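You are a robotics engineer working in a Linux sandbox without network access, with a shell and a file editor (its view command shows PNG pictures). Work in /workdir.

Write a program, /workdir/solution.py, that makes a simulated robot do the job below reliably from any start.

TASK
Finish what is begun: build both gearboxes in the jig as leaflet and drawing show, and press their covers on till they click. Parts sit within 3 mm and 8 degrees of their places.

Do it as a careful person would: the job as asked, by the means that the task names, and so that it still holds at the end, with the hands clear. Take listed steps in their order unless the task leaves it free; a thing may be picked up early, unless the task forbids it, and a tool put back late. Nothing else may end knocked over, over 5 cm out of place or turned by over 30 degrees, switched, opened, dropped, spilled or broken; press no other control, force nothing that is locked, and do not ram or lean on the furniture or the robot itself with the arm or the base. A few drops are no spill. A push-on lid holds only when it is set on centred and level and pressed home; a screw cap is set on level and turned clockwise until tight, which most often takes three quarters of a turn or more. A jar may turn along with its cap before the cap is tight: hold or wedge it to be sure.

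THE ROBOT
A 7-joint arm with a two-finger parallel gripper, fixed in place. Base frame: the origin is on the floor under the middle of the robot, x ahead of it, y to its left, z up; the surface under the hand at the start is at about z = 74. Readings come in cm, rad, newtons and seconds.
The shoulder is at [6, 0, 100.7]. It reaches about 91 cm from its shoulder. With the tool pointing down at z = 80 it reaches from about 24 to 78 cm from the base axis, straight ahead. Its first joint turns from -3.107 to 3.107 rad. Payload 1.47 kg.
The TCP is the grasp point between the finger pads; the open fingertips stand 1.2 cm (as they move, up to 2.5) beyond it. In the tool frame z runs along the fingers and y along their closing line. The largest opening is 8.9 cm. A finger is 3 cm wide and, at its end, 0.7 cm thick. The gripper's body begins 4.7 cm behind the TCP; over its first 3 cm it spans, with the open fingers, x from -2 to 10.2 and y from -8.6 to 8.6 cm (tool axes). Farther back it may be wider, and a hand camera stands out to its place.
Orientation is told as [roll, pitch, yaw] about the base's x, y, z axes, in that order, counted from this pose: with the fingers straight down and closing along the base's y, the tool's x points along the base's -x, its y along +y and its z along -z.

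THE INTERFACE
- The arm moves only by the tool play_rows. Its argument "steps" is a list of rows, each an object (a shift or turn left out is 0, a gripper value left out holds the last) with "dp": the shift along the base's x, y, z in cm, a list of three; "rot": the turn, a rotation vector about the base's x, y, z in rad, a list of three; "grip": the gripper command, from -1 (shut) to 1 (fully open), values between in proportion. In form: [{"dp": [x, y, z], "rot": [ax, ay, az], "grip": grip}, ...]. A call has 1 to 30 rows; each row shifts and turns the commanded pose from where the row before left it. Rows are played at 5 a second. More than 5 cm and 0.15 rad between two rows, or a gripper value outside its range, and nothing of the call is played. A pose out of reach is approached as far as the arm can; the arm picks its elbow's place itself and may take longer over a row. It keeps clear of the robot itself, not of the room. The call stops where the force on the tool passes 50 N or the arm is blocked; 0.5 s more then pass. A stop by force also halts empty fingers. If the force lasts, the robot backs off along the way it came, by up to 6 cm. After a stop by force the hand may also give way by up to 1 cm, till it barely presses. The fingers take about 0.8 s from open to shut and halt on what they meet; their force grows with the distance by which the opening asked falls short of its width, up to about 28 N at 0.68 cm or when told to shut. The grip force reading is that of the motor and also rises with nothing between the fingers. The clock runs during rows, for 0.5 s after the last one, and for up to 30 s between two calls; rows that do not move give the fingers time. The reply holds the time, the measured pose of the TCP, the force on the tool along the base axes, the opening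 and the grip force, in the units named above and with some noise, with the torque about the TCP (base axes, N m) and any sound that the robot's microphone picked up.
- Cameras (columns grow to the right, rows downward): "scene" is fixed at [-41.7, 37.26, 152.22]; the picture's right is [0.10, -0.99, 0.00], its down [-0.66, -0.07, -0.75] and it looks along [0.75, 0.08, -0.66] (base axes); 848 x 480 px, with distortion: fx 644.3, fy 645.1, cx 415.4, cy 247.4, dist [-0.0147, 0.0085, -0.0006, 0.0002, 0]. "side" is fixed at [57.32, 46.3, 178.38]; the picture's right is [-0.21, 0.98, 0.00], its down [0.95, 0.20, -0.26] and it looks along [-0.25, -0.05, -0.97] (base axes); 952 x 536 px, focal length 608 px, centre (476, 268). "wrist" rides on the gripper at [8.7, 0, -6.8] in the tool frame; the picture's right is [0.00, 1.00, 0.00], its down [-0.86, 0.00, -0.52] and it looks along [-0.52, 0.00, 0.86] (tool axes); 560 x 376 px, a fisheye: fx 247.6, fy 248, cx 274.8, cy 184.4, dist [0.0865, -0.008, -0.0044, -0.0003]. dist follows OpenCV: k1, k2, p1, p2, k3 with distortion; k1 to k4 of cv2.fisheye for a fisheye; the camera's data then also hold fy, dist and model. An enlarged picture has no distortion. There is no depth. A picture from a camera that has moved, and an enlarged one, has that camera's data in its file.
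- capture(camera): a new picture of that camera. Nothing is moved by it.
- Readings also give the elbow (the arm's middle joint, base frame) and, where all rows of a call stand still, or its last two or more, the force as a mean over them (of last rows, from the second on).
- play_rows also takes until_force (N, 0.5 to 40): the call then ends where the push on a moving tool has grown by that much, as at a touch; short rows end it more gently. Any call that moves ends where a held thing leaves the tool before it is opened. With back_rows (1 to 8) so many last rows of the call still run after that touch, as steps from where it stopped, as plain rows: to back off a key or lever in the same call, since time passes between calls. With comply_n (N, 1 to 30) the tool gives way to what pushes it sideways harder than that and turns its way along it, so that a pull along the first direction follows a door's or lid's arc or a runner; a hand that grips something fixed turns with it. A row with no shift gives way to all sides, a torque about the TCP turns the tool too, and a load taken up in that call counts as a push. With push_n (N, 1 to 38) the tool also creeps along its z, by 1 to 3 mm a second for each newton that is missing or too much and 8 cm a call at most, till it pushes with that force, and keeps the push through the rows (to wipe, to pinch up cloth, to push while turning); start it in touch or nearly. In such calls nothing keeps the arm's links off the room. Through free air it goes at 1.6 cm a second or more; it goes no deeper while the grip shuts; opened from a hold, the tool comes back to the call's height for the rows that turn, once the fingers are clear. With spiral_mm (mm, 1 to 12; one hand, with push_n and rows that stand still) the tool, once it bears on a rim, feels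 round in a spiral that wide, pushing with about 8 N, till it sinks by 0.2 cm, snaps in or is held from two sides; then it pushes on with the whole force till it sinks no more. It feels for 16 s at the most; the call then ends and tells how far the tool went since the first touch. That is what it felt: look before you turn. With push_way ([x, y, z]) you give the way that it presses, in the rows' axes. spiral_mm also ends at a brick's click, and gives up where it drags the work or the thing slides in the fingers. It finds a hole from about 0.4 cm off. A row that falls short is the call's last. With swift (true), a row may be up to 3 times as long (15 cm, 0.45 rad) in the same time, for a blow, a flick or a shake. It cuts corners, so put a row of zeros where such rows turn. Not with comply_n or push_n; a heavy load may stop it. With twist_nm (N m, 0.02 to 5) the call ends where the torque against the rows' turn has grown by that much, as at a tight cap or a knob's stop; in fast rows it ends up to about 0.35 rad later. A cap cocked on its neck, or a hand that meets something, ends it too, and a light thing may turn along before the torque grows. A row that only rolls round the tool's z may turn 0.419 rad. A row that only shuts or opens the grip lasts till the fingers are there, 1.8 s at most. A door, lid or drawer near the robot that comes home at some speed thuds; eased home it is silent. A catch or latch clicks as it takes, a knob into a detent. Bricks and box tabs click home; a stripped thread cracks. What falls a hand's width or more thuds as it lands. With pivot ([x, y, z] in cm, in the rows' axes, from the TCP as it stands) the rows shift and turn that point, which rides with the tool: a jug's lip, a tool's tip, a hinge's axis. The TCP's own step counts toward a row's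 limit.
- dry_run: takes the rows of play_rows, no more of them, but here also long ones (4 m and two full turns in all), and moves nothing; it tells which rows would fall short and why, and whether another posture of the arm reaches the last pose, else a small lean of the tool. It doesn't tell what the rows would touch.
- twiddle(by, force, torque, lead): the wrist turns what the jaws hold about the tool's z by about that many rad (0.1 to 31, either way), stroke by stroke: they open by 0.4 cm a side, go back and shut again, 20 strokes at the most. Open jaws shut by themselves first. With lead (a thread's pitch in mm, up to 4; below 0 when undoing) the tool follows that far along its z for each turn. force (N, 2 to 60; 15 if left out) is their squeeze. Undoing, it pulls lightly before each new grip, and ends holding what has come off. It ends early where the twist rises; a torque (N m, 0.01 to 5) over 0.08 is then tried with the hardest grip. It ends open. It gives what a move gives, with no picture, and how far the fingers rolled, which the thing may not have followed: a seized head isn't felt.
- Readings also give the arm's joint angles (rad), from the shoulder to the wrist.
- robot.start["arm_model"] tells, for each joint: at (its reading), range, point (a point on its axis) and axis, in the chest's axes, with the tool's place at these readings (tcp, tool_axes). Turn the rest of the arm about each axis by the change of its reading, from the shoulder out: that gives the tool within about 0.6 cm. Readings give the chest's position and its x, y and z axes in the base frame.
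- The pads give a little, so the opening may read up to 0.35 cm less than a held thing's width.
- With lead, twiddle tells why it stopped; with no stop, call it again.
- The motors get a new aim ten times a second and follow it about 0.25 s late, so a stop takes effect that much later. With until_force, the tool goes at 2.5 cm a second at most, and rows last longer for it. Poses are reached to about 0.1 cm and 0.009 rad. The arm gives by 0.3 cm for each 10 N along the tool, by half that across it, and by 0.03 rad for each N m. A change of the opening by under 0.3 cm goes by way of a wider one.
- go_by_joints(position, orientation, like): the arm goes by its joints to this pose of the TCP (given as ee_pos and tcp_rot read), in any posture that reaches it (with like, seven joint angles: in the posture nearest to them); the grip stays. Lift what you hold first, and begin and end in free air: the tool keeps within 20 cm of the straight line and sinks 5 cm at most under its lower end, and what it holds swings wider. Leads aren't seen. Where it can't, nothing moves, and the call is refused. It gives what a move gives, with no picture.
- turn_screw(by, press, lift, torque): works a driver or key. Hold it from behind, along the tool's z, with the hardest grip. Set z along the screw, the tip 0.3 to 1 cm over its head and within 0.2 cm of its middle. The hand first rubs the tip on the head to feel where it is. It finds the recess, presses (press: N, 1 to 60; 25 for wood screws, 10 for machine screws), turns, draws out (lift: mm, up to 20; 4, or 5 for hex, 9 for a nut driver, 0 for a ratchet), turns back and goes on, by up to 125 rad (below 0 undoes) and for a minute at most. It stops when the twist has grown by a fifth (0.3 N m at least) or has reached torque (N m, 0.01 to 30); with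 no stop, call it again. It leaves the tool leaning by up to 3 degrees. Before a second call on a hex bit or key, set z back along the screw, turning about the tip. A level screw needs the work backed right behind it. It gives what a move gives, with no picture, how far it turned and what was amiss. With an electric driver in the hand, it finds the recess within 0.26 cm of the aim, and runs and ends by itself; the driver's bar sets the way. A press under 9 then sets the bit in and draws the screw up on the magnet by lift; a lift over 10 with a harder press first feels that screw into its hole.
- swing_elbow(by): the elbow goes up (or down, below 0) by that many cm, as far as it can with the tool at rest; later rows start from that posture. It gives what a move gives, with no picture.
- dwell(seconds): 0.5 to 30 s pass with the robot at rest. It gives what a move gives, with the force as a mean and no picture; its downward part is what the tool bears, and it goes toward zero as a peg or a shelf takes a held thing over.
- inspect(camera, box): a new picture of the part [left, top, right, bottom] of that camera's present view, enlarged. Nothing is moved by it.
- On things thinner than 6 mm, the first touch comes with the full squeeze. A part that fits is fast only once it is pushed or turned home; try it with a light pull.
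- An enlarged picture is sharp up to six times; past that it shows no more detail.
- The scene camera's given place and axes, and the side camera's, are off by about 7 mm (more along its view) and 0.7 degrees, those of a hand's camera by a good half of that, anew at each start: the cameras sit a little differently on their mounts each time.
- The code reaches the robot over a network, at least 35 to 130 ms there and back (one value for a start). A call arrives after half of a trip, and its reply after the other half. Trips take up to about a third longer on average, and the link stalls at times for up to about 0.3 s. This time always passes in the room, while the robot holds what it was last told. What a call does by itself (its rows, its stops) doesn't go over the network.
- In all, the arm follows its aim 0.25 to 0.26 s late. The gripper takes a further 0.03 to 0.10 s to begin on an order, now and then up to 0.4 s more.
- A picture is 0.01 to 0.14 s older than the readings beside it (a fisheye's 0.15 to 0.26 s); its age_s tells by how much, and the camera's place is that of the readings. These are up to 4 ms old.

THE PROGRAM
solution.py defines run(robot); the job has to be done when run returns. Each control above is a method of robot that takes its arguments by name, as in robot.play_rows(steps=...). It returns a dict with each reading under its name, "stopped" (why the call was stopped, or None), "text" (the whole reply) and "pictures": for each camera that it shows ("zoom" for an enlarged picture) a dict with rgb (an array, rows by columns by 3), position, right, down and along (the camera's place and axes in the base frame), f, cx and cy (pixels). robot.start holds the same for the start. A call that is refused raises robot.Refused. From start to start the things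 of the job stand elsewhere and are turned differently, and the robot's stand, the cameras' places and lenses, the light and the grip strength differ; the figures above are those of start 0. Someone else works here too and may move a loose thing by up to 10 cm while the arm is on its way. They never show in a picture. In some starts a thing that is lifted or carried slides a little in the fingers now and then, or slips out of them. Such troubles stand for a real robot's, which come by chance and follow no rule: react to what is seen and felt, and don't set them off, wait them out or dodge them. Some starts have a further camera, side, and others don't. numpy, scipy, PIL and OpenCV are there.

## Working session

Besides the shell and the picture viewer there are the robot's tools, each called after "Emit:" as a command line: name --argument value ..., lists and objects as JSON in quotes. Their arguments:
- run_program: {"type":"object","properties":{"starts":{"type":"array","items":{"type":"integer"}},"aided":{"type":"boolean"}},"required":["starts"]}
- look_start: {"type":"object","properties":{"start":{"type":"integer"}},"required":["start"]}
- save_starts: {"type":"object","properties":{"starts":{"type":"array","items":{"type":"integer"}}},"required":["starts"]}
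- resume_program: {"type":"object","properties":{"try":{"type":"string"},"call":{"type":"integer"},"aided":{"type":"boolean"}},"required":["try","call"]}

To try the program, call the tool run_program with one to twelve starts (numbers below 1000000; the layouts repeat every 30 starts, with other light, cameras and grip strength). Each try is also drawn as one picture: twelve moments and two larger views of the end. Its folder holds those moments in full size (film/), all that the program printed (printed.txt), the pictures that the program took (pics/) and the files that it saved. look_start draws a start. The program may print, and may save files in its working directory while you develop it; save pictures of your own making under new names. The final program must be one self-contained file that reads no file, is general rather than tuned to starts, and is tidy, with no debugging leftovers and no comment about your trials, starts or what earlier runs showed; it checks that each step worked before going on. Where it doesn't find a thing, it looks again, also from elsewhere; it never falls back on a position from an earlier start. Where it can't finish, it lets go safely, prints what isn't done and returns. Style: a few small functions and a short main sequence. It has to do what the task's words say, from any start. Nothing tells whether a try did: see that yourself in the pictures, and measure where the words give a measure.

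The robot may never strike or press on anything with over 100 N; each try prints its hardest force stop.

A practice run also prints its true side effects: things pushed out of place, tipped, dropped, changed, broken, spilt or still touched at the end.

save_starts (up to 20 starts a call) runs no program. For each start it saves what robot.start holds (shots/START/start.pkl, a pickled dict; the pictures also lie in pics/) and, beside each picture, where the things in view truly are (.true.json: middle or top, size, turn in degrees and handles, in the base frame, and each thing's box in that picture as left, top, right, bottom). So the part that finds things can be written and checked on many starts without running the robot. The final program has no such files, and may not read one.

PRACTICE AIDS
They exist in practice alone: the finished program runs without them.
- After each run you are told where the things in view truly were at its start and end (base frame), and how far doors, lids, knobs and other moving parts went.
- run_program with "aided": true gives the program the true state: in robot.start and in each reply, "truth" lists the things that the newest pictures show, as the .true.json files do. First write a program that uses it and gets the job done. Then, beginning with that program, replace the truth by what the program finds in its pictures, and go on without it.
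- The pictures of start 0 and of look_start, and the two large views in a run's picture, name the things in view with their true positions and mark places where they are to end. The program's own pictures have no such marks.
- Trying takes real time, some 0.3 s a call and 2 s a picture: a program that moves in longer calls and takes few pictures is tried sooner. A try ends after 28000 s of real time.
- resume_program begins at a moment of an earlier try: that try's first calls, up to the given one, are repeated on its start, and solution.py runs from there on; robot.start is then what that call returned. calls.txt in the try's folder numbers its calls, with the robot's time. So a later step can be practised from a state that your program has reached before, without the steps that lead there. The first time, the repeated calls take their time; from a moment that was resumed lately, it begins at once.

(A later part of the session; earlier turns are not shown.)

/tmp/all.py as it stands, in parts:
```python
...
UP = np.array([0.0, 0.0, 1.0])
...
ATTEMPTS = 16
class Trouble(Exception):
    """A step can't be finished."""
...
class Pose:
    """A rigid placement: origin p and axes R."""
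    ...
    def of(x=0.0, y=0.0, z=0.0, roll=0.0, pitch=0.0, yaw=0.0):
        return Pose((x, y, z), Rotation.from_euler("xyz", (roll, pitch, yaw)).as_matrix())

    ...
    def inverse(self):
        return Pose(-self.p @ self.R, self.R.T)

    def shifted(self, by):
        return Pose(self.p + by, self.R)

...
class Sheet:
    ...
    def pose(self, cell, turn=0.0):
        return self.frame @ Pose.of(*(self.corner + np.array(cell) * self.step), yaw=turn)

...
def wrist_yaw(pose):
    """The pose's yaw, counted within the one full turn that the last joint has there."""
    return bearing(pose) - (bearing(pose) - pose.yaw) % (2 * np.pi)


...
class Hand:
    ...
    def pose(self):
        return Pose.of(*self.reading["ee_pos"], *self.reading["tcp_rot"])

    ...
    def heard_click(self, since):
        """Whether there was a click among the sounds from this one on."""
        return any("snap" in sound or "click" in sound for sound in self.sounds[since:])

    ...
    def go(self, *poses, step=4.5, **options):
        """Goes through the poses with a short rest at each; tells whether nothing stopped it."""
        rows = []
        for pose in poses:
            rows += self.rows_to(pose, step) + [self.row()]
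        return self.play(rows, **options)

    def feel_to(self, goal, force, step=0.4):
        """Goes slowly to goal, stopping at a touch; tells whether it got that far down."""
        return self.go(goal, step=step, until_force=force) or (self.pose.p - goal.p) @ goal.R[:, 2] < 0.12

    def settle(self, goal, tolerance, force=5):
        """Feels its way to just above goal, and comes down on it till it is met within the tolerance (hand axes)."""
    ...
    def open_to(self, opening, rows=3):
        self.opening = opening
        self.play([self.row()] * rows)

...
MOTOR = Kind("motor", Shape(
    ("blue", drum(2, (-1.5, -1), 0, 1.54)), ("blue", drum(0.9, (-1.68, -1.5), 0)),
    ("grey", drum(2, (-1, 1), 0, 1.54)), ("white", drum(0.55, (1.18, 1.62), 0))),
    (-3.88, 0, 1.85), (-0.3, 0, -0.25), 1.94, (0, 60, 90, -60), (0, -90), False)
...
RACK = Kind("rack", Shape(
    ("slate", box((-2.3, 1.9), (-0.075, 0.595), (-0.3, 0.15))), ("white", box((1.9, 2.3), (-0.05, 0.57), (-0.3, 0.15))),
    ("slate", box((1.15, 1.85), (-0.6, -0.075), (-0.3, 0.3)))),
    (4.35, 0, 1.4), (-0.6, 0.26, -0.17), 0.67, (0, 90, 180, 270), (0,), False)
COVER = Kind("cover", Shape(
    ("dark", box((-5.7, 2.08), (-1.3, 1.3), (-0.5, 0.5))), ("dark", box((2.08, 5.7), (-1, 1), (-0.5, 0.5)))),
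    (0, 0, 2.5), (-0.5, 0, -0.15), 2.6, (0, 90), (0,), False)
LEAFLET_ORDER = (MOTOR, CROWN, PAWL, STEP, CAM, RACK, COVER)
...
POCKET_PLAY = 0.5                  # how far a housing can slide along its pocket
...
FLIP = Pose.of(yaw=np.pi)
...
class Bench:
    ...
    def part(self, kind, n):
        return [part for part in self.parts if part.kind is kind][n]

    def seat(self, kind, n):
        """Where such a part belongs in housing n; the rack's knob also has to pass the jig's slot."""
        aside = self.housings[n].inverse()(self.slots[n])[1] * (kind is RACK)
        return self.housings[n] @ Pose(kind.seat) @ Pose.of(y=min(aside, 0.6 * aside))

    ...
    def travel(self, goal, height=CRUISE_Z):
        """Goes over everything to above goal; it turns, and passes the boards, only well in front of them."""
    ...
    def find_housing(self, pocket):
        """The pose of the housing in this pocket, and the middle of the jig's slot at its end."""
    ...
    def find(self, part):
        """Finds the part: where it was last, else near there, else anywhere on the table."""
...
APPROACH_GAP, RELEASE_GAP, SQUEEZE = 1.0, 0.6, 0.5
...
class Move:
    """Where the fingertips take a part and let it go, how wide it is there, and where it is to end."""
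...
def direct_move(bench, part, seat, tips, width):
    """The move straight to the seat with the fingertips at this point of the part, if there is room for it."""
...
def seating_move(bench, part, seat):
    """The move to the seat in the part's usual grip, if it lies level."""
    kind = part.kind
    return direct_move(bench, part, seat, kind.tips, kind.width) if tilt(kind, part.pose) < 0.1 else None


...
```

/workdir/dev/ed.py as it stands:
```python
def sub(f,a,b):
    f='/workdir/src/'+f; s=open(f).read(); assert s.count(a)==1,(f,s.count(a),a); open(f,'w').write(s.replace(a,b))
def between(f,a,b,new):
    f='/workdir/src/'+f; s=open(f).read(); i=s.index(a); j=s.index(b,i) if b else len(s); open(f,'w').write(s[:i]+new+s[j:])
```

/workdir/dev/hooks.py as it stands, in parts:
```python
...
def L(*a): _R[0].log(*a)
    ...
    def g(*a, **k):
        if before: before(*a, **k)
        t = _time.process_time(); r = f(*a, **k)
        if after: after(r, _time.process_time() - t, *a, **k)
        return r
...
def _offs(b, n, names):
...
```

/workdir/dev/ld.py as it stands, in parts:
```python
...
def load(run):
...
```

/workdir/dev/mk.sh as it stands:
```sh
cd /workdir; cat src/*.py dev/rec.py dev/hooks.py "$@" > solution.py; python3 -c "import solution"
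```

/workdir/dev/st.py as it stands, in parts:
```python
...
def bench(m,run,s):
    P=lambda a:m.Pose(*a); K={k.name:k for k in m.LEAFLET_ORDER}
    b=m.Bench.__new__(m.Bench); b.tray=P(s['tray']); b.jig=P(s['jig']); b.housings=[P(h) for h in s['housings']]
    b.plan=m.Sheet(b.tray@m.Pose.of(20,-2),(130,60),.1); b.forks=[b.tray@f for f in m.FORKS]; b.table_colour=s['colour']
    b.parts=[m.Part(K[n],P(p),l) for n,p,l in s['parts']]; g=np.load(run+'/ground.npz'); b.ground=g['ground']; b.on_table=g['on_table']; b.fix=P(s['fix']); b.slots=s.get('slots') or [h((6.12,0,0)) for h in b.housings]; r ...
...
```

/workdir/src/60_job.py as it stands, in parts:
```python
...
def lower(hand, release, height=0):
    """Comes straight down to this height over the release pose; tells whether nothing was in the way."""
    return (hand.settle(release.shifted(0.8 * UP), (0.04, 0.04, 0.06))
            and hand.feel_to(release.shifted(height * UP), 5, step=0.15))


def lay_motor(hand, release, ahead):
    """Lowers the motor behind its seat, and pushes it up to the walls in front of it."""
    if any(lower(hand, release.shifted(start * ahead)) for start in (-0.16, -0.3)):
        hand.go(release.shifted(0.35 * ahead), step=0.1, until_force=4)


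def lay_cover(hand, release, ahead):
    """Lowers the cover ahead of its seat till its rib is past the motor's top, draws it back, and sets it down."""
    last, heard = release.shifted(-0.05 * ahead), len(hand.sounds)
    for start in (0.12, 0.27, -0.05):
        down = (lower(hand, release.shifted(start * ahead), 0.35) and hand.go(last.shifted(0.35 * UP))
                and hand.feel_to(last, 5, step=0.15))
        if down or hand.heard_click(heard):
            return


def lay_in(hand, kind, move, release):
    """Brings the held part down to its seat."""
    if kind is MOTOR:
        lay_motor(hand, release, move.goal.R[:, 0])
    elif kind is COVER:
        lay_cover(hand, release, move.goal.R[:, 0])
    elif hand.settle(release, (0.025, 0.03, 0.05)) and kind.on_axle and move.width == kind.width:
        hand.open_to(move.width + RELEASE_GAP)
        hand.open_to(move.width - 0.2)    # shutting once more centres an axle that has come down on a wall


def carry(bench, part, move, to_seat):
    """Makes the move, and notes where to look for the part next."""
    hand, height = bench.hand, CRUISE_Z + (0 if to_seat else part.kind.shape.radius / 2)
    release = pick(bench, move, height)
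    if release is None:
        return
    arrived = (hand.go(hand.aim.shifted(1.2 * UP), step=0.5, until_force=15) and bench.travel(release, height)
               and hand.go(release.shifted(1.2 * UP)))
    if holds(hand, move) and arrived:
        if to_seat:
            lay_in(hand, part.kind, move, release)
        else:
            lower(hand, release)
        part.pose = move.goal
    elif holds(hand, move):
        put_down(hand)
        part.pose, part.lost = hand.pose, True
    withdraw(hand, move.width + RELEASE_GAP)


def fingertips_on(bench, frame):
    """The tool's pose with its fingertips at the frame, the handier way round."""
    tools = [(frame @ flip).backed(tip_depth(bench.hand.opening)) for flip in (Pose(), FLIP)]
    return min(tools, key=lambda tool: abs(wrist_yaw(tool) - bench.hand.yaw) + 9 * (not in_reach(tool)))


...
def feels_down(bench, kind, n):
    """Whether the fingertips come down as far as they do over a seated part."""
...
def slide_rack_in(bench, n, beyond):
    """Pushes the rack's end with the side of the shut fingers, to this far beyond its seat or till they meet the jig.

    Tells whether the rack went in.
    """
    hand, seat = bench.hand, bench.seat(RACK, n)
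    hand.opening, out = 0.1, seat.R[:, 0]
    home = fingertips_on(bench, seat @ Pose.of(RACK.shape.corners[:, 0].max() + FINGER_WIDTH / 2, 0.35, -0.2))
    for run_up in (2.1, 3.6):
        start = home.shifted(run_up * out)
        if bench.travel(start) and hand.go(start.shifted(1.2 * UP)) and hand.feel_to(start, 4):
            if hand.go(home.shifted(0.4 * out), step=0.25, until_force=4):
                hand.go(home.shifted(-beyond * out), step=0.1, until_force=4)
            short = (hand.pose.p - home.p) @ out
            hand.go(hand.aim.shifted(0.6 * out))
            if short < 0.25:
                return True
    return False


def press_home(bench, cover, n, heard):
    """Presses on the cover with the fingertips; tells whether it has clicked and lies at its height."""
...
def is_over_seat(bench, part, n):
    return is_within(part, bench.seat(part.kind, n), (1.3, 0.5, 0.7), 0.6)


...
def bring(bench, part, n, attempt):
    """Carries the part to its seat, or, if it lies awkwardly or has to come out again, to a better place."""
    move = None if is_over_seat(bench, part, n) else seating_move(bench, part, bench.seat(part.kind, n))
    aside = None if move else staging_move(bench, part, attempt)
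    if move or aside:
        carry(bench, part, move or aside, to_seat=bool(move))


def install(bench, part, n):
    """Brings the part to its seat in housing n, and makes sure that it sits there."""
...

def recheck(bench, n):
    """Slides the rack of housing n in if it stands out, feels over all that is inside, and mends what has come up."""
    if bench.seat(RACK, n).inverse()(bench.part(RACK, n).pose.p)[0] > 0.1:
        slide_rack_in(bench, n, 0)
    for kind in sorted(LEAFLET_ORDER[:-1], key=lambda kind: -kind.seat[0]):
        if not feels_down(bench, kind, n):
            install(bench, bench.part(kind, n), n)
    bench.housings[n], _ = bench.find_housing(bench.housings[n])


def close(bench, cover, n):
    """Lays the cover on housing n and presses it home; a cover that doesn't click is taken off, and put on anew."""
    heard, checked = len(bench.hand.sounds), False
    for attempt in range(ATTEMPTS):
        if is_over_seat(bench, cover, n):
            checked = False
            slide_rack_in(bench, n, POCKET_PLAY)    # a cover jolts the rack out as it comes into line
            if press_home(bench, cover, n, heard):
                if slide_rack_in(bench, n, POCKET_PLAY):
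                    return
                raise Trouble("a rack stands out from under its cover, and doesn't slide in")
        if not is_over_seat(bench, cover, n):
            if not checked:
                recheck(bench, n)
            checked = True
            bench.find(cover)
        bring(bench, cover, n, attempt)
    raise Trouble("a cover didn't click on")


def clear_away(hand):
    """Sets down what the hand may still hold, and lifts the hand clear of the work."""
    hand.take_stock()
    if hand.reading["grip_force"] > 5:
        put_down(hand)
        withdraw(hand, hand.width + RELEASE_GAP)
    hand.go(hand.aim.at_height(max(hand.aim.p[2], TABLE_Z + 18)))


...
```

```bash
cd /workdir; for r in runs/034_*; do echo $r; grep "TRIAL\|^\[.*end" $r/log.txt | cut -d' ' -f3- | sed 's/  */ /g; s/\[ /[/g; s/ \]/]/g' | cut -c1-200; tail -2 $r/printed.txt; done
```

```text
runs/034_start70
TRIAL (0, 0.45) True rack0 [4.38] moto [-3.89] | held [0. 0. 2.9] h [0.] | free [0. 0. 2.6] h [0.] rack [4.38] []
TRIAL (-0.25, 0.45) True rack0 [4.24] moto [-3.89] | held [-0.35 -0.07 2.9] h [0.] | free [-0.35 -0.07 2.8] h [0.] rack [4.24] []
TRIAL (-0.12, 0.45) True rack0 [4.31] moto [-3.82] | held [-0.14 -0. 2.9] h [0.] | free [-0.14 -0. 2.8] h [0.] rack [4.31] []
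TRIAL (0.0, 0.45) True rack0 [4.31] moto [-3.82] | held [0. 0. 3.] h [0.] | free [0. 0. 2.6] h [0.] rack [4.31] []
TRIAL (0.1, 0.45) True rack0 [4.24] moto [-3.82] | held [0.07 -0.07 3.] h [0.] | free [0. 0. 2.6] h [0.07] rack [4.24] []
TRIAL (0.2, 0.45) True rack0 [4.24] moto [-3.82] | held [0.14 0.14 2.9] h [0.] | free [0. 0. 2.6] h [0.] rack [4.31] []
TRIAL (0.3, 0.45) True rack0 [4.31] moto [-3.82] | held [0.42 0. 3.] h [0.] | free [0.35 -0.07 2.5] h [0.] rack [4.31] []
TRIAL (-0.25, 0.45) True rack0 [4.24] moto [-3.82] | held [-0.14 -0. 2.9] h [0.] | free [0.35 -0.07 2.5] h [0.] rack [4.24] []
TRIAL (-0.12, 0.45) True rack0 [4.24] moto [-3.75] | held [-0.14 -0. 3.] h [0.] | free [0. 0. 2.6] h [0.] rack [4.31] []
TRIAL (0.0, 0.45) True rack0 [4.31] moto [-3.75] | held [0.07 0.21 3.1] h [0.] | free [-0. 0.28 2.9] h [0.] rack [4.31] []
TRIAL (0.1, 0.45) True rack0 [4.31] moto [-3.75] | held [0.07 0.07 3.] h [0.] | free [0.07 0.07 2.6] h [0.] rack [4.31] []
TRIAL (0.2, 0.45) True rack0 [4.17] moto [-3.82] | held [0.07 -0.07 3.] h [0.] | free [0. 0. 2.6] h [0.] rack [4.24] []
TRIAL (0.3, 0.45) True rack0 [4.17] moto [-3.82] | held [0.35 0.07 3.] h [0.] | free [0.35 0.07 2.5] h [0.] rack [4.17] []
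TRIAL (-0.25, 0.45) True rack0 [4.24] moto [-3.75] | held [-0.14 -0. 2.9] h [0.] | free [0. 0. 2.6] h [0.] rack [4.17] []
TRIAL (-0.12, 0.45) True rack0 [4.24] moto [-3.75] | held [-0.14 -0. 3.1] h [0.] | free [0. 0. 2.6] h [0.07] rack [4.24] []
TRIAL (0.0, 0.45) True rack0 [4.24] moto [-3.82] | held [0. 0. 2.7] h [0.] | free [0. 0. 2.6] h [0.] rack [4.24] []
TRIAL (0.1, 0.45) True rack0 [4.24] moto [-3.82] | held [0. 0. 3.] h [0.] | free [-0.07 -0.07 2.6] h [0.] rack [4.24] []
TRIAL (0.2, 0.45) True rack0 [4.17] moto [-3.89] | held [0.21 0.07 3.1] h [0.] | free [0.28 0. 2.5] h [0.] rack [4.17] []
TRIAL (0.3, 0.45) True rack0 [4.17] moto [-3.89] | held [0.28 0. 3.] h [0.] | free [0.21 -0.07 2.5] h [0.] rack [4.17] []
TRIAL (0, 0.45) True rack0 [4.31] moto [-3.89] | held [-0.14 -0. 2.9] h [-0.14] | free [-0.14 -0. 2.6] h [-0.14] rack [4.24] []
TRIAL (-0.25, 0.45) True rack0 [4.17] moto [-3.89] | held [-0.28 -0. 3.] h [0.] | free [-0.28 -0. 2.8] h [0.] rack [4.17] []
TRIAL (-0.12, 0.45) True rack0 [4.31] moto [-3.89] | held [-0.21 0.21 2.9] h [-0.] | free [-0.21 0.21 2.8] h [-0.] rack [4.24] []
TRIAL (0.0, 0.45) True rack0 [4.31] moto [-3.89] | held [0.07 0.07 3.1] h [0.] | free [0. 0. 2.6] h [0.] rack [4.38] []
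TRIAL (0.1, 0.45) True rack0 [4.24] moto [-3.82] | held [0. 0. 2.9] h [0.] | free [0. 0. 2.6] h [0.] rack [4.24] []
TRIAL (0.2, 0.45) True rack0 [4.24] moto [-3.82] | held [0.28 0. 2.9] h [0.] | free [0.28 0. 2.6] h [0.] rack [4.24] []
TRIAL (0.3, 0.45) True rack0 [4.17] moto [-3.82] | held [0.35 0.07 2.9] h [0.] | free [0.28 0. 2.5] h [0.] rack [4.17] []
TRIAL (-0.25, 0.45) True rack0 [4.24] moto [-3.82] | held [-0.28 -0. 3.] h [0.] | free [-0.28 -0. 2.8] h [0.] rack [4.24] []
TRIAL (-0.12, 0.45) True rack0 [4.24] moto [-3.82] | held [-0.07 0.07 3.1] h [0.] | free [0. 0. 2.6] h [0.] rack [4.24] []
TRIAL (0.0, 0.45) True rack0 [4.17] moto [-3.82] | held [-0.07 -0.07 2.9] h [0.] | free [0. 0. 2.6] h [0.] rack [4.17] []
TRIAL (0.1, 0.45) True rack0 [4.24] moto [-3.68] | held [0.14 0. 2.9] h [0.] | free [0. 0. 2.6] h [0.] rack [4.31] []
TRIAL (0.2, 0.45) True rack0 [4.17] moto [-3.75] | held [0.21 -0.07 2.9] h [0.] | free [0.07 -0.07 2.6] h [0.07] rack [4.95] []
TRIAL (0.3, 0.45) True rack0 [4.45] moto [-3.89] | held [0.28 -0.14 3.] h [0.] | free [0.28 0. 2.5] h [0.] rack [4.45] []
TRIAL (-0.25, 0.45) True rack0 [4.45] moto [-3.75] | held [-0.28 -0. 2.9] h [0.] | free [-0.28 -0. 2.8] h [0.] rack [4.45] []
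TRIAL (-0.12, 0.45) True rack0 [4.45] moto [-3.82] | held [-0.07 -0.07 2.9] h [0.] | free [0.35 -0.07 2.5] h [-0.07] rack [4.45] []
TRIAL (0.0, 0.45) True rack0 [4.53] moto [-3.75] | held [-0.07 -0.07 3.] h [0.] | free [0.07 0.07 2.6] h [0.] rack [4.53] []
TRIAL (0.1, 0.45) True rack0 [4.38] moto [-3.82] | held [0.07 0.07 2.9] h [0.] | free [0. 0. 2.6] h [0.] rack [4.38] []
TRIAL (0.2, 0.45) True rack0 [4.24] moto [-3.82] | held [0.28 0. 2.9] h [0.] | free [0.28 0. 2.5] h [0.] rack [4.24] []
TRIAL (0.3, 0.45) True rack0 [4.24] moto [-3.82] | held [0.21 -0.07 2.9] h [0.] | free [0.21 -0.07 2.6] h [0.] rack [4.24] []
end 208
Both gearboxes are built, and their covers have clicked on.
runs/034_start72
TRIAL (0, 0.45) True rack0 [4.45] moto [-3.75] | held [0.07 0.07 2.9] h [0.] | free [0.07 0.07 2.6] h [0.] rack [4.45] []
TRIAL (-0.25, 0.45) True rack0 [4.31] moto [-3.75] | held [-0.28 0. 3.1] h [0.] | free [-0.21 0.07 2.8] h [0.] rack [4.31] []
TRIAL (-0.12, 0.45) True rack0 [4.24] moto [-3.82] | held [-0.14 0. 2.9] h [0.] | free [0.07 -0.07 2.6] h [0.07] rack [4.38] []
TRIAL (0.0, 0.45) True rack0 [4.17] moto [-3.82] | held [0. 0. 3.] h [0.] | free [0. 0. 2.6] h [0.] rack [4.17] []
TRIAL (0.1, 0.45) True rack0 [4.17] moto [-3.82] | held [0.14 -0. 3.] h [0.] | free [0. 0. 2.6] h [0.] rack [4.38] []
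TRIAL (0.2, 0.45) True rack0 [4.17] moto [-3.82] | held [0.21 -0.07 2.9] h [0.] | free [0.21 -0.07 2.6] h [0.] rack [4.17] []
TRIAL (0.3, 0.45) True rack0 [4.31] moto [-3.75] | held [0.28 -0. 2.9] h [0.] | free [0.28 -0. 2.6] h [0.] rack [4.31] []
TRIAL (-0.25, 0.45) True rack0 [4.31] moto [-3.75] | held [-0.35 -0.07 3.] h [0.] | free [-0.28 0. 2.8] h [0.] rack [4.31] []
TRIAL (-0.12, 0.45) True rack0 [4.31] moto [-3.89] | held [-0.14 0. 3.] h [0.] | free [0. 0. 2.6] h [0.] rack [4.31] []
TRIAL (0.0, 0.45) True rack0 [4.24] moto [-3.89] | held [-0.07 -0.07 2.9] h [0.] | free [-0.07 -0.07 2.6] h [0.] rack [4.24] []
TRIAL (0.1, 0.45) True rack0 [4.24] moto [-3.96] | held [0.07 0.07 3.] h [0.] | free [-0.07 -0.07 2.6] h [0.] rack [4.31] []
TRIAL (0.2, 0.45) True rack0 [4.24] moto [-3.89] | held [0.14 -0. 3.] h [0.] | free [0. 0. 2.6] h [0.] rack [4.81] []
TRIAL (0.3, 0.45) True rack0 [4.38] moto [-3.82] | held [0.28 -0. 3.1] h [0.] | free [0.28 -0. 2.6] h [0.] rack [4.38] []
TRIAL (-0.25, 0.45) True rack0 [4.38] moto [-3.82] | held [-0.28 0. 3.] h [0.] | free [-0.28 0. 2.8] h [0.] rack [4.38] []
TRIAL (-0.12, 0.45) True rack0 [4.45] moto [-3.75] | held [-0.14 0. 3.] h [0.] | free [0. 0. 2.6] h [0.] rack [4.45] []
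TRIAL (0.0, 0.45) True rack0 [4.38] moto [-3.82] | held [0.07 0.07 3.] h [0.] | free [0. 0. 2.6] h [0.] rack [4.45] []
TRIAL (0.1, 0.45) True rack0 [4.38] moto [-3.82] | held [0.14 -0. 3.] h [0.] | free [0. 0. 2.6] h [0.] rack [4.45] []
TRIAL (0.2, 0.45) True rack0 [4.38] moto [-3.89] | held [0.28 -0. 3.1] h [0.] | free [0.28 -0. 2.6] h [0.] rack [4.38] []
TRIAL (0.3, 0.45) True rack0 [4.24] moto [-3.89] | held [0.35 0.07 3.] h [0.] | free [0.35 0.07 2.5] h [0.] rack [4.24] []
TRIAL (0, 0.45) True rack0 [4.24] moto [-3.82] | held [0. 0. 2.9] h [0.] | free [0. 0. 2.6] h [0.] rack [4.24] []
TRIAL (-0.25, 0.45) True rack0 [nan] moto [-3.82] | held [-0.28 0.14 2.9] h [0.] | free [-0.28 0.14 2.8] h [0.] rack [nan] []
end 155
Both gearboxes are built, and their covers have clicked on.
```

```bash
cd /workdir; cp -r src src_bak_0940; python3 - <<'EOF'
import sys; sys.path.insert(0,'dev')
from ed import *
between('60_job.py','def lay_cover(','def carry(','''def lay_in(hand, kind, move, release):
    """Brings the held part down to its seat.

    A cover is let go just above it: if it were still held as it comes into line, it would jerk the housing.
    """
    ahead = move.goal.R[:, 0]
    if kind is MOTOR:
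        lay_motor(hand, release, ahead)
    elif kind is COVER:
        lower(hand, release.shifted(-0.06 * ahead), 0.45)
    elif hand.settle(release, (0.025, 0.03, 0.05)) and kind.on_axle and move.width == kind.width:
        hand.open_to(move.width + RELEASE_GAP)
        hand.open_to(move.width - 0.2)    # shutting once more centres an axle that has come down on a wall


''')
sub('60_job.py','if short < 0.25:','if short < 0.35:')
between('60_job.py','def recheck(','def clear_away(','''def recheck(bench, n):
    """Brings the rack of housing n in if it stands out, feels over all that is inside, and mends what has come up."""
    rack = bench.part(RACK, n)
    if rack.lost:
        install(bench, rack, n)
    if bench.seat(RACK, n).inverse()(rack.pose.p)[0] > 0.1:
        slide_rack_in(bench, n, 0)
    for kind in sorted(LEAFLET_ORDER[:-1], key=lambda kind: -kind.seat[0]):
        if not feels_down(bench, kind, n):
            install(bench, bench.part(kind, n), n)
    bench.housings[n], _ = bench.find_housing(bench.housings[n])


def close(bench, cover, n):
    """Lays the cover on housing n and presses it home, each time sliding in the rack, which that may jolt out.

    If the rack doesn't slide in or the cover doesn't click, the cover is taken off, and put on anew.
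    """
    rack, heard, checked = bench.part(RACK, n), len(bench.hand.sounds), False
    for attempt in range(ATTEMPTS):
        if is_over_seat(bench, cover, n):
            checked, rack.lost = False, not slide_rack_in(bench, n, POCKET_PLAY)
            if (bench.hand.heard_click(heard) or not rack.lost) and press_home(bench, cover, n, heard):
                if slide_rack_in(bench, n, POCKET_PLAY):
                    return
                raise Trouble("a rack stands out from under its cover, and doesn't slide in")
        if not is_over_seat(bench, cover, n):
            if not checked:
                recheck(bench, n)
            checked = True
            bench.find(cover)
        bring(bench, cover, n, attempt)
    raise Trouble("a cover didn't click on")


''')
EOF
cat > dev/exp_out.py <<'EOF'

_OUT = {0: 3.2, 1: 4.0}
_re = recheck
def recheck(b, n):
    _re(b, n); d = _OUT.pop(n, None)
    if d:
        rack = b.part(RACK, n); seat = b.seat(RACK, n); L('PULLING THE RACK OUT', d)
        h = b.hand; h.opening = 0.1
        tool = fingertips_on(b, seat @ Pose.of(1.2, 0.0, 0.62)); move = direct_move(b, rack, seat, (1.5, 0, 0.1), 1.2)
        top = fingertips_on(b, seat @ Pose.of(3.2, 0.2, 0.1))
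        move = seating_move(b, rack, seat)
        tips = seat @ Pose.of(-0.6, 0.26, -0.05)
        mv = Move(tips if abs(wrist_yaw(tips) - h.yaw) < 1.6 else tips @ FLIP, tips, 0.67, seat)
        h.opening = 0.05; g = fingertips_on(b, seat @ Pose.of(0.2, 0, 0.15))
        b.travel(g); h.feel_to(g.shifted(-0.3 * UP), 3); L('  finger at', h.pose.p[2] - g.p[2])
        h.go(h.aim.shifted(d * seat.R[:, 0]), step=0.2, until_force=8); h.go(h.aim.shifted(3 * UP))
        L('  PULLED', _offs(b, n, ['slide rack']))
EOF
awk 'length>120' src/*.py; python3 - <<'EOF'
import sys; sys.path.insert(0,'/workdir/dev')
from st import *
R=load('/workdir/runs/031_start72')
print([ (t['name'],t['size']) for t in R[700]['reply']['truth'] if 'rack' in t['name'] or 'half' in t['name']])
EOF
```

```text
[('housing half', [11.4, 2.6, 1.1]), ('slide rack', [4.6, 1.2, 0.6]), ('housing half', [11.4, 2.6, 1.1]), ('slide rack', [4.6, 1.2, 0.6])]
```

```bash
cd /workdir; cat > dev/exp_out.py <<'EOF'

_OUT = {0: 3.1, 1: 3.7}
_in = install
def install(b, part, n):
    if part.kind is RACK and n in _OUT:
        b.find(part); seat = b.seat(RACK, n); move = seating_move(b, part, seat @ Pose.of(_OUT[n]))
        if move:
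            L('RACK LAID OUT', _OUT.pop(n)); carry(b, part, move, True)
            if part.pose is move.goal: part.pose = seat; return
    _in(b, part, n)
EOF
bash dev/mk.sh dev/exp_out.py
```

```text
(no output)
```

Emit:
run_program --starts '[74,75]' --aided true

```text
start 74: the program ran to its end; ended at 1092 s after 616 calls; force stops 0; side effects: none; picture: runs/035_start74/film.png
truly, at the start (base frame, cm): housing half middle [46.8, -4.1, 75.4], turned -90.0 degrees; can motor middle [36.7, -1.2, 74.8], turned -21.0 degrees; crown wheel middle [50.6, 23.9, 75.6], turned -90.0 degrees; stop pawl middle [50.6, 19.5, 75.5], turned -90.0 degrees; step wheel middle [50.6, 15.1, 75.6], turned -90.0 degrees; cam wheel middle [50.6, 10.7, 75.6], turned -90.0 degrees; slide rack middle [36.0, -7.7, 74.3], turned 172.0 degrees; housing half middle [42.4, -4.1, 75.4], turned -90.0 degrees; can motor middle [37.7, 6.9, 74.8], turned -123.0 degrees; crown wheel middle [45.6, 23.9, 75.6], turned -90.0 degrees; stop pawl middle [45.6, 19.5, 75.5], turned -90.0 degrees; step wheel middle [45.6, 15.1, 75.6], turned -90.0 degrees; cam wheel middle [45.6, 10.7, 75.6], turned -90.0 degrees; slide rack middle [55.1, -21.7, 74.3], turned -76.0 degrees; housing cover middle [40.8, -19.8, 74.5], turned -110.0 degrees; housing cover middle [33.5, -34.9, 74.5], turned 139.0 degrees
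truly, at the end (base frame, cm): housing half middle [46.9, -4.3, 75.4], turned -90.0 degrees; can motor middle [42.2, -0.4, 75.9], turned -93.0 degrees; crown wheel middle [42.2, -2.5, 75.8], turned -90.0 degrees; stop pawl middle [46.9, -4.6, 75.7], turned -90.0 degrees; step wheel middle [42.2, -3.5, 75.8], turned -90.0 degrees; cam wheel middle [50.6, 10.7, 75.6], turned -90.0 degrees; slide rack middle [36.0, -7.7, 74.3], turned 172.0 degrees; housing half middle [42.2, -4.2, 75.4], turned -90.0 degrees; can motor middle [46.9, -0.5, 75.9], turned -92.0 degrees; crown wheel middle [46.9, -2.6, 75.8], turned 90.0 degrees; stop pawl middle [42.2, -4.5, 75.7], turned -90.0 degrees; step wheel middle [45.6, 15.1, 75.6], turned -90.0 degrees; cam wheel middle [45.6, 10.7, 75.6], turned -90.0 degrees; slide rack middle [55.1, -21.7, 74.3], turned -76.0 degrees; housing cover middle [40.8, -19.8, 74.5], turned -110.0 degrees; housing cover middle [33.5, -34.9, 74.5], turned 139.0 degrees
Stopped, as a step wheel wasn't found. Not done: step wheel 1, step wheel 2, cam wheel 1, cam wheel 2, rack 1, rack 2, cover 1, cover 2

start 75: the program ran to its end; ended at 1158 s after 756 calls; force stops 0; side effects: none; picture: runs/035_start75/film.png
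truly, at the start (base frame, cm): housing half middle [53.6, 33.7, 75.4], turned -45.0 degrees; can motor middle [49.2, 51.4, 74.8], turned -156.0 degrees; crown wheel middle [36.6, 56.2, 75.6], turned -45.0 degrees; stop pawl middle [39.7, 53.1, 75.5], turned -45.0 degrees; step wheel middle [42.8, 50.0, 75.6], turned -45.0 degrees; cam wheel middle [45.9, 46.9, 75.6], turned -45.0 degrees; slide rack middle [51.3, 10.4, 74.3], turned -142.0 degrees; housing half middle [50.5, 30.6, 75.4], turned -45.0 degrees; can motor middle [28.0, 34.6, 74.8], turned -40.0 degrees; crown wheel middle [33.0, 52.7, 75.6], turned -45.0 degrees; stop pawl middle [36.1, 49.6, 75.5], turned -45.0 degrees; step wheel middle [39.3, 46.4, 75.6], turned -45.0 degrees; cam wheel middle [42.4, 43.3, 75.6], turned -45.0 degrees; slide rack middle [51.0, 24.0, 74.3], turned -35.0 degrees; housing cover middle [62.5, 20.5, 74.5], turned -137.0 degrees; housing cover middle [69.6, 0.5, 74.5], turned -78.0 degrees
truly, at the end (base frame, cm): housing half middle [53.8, 33.7, 75.4], turned -45.0 degrees; can motor middle [51.1, 36.3, 75.9], turned -45.0 degrees; crown wheel middle [52.5, 34.9, 75.8], turned -46.0 degrees; stop pawl middle [50.8, 30.4, 75.7], turned -45.0 degrees; step wheel middle [50.1, 31.1, 75.8], turned -45.0 degrees; cam wheel middle [54.6, 32.7, 75.8], turned -45.0 degrees; slide rack middle [59.1, 28.3, 75.0], turned -45.0 degrees; housing half middle [50.7, 30.6, 75.4], turned -45.0 degrees; can motor middle [48.0, 33.3, 75.9], turned -45.0 degrees; crown wheel middle [49.4, 31.8, 75.8], turned -46.0 degrees; stop pawl middle [53.9, 33.5, 75.7], turned -45.0 degrees; step wheel middle [53.2, 34.2, 75.8], turned -45.0 degrees; cam wheel middle [51.6, 29.8, 75.8], turned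 -45.0 degrees; slide rack middle [53.5, 27.5, 75.4], turned -45.0 degrees; housing cover middle [50.7, 30.6, 76.5], turned -45.0 degrees; housing cover middle [53.8, 33.7, 76.5], turned -45.0 degrees
Both gearboxes are built, and their covers have clicked on.
```

```bash
cd /workdir; for r in runs/035_*; do echo $r; sed -n '/install rack 0/,$p' $r/log.txt | grep -v "felt\|housing \[" | cut -c1-190; done
```

```text
runs/035_start74
runs/035_start75
```

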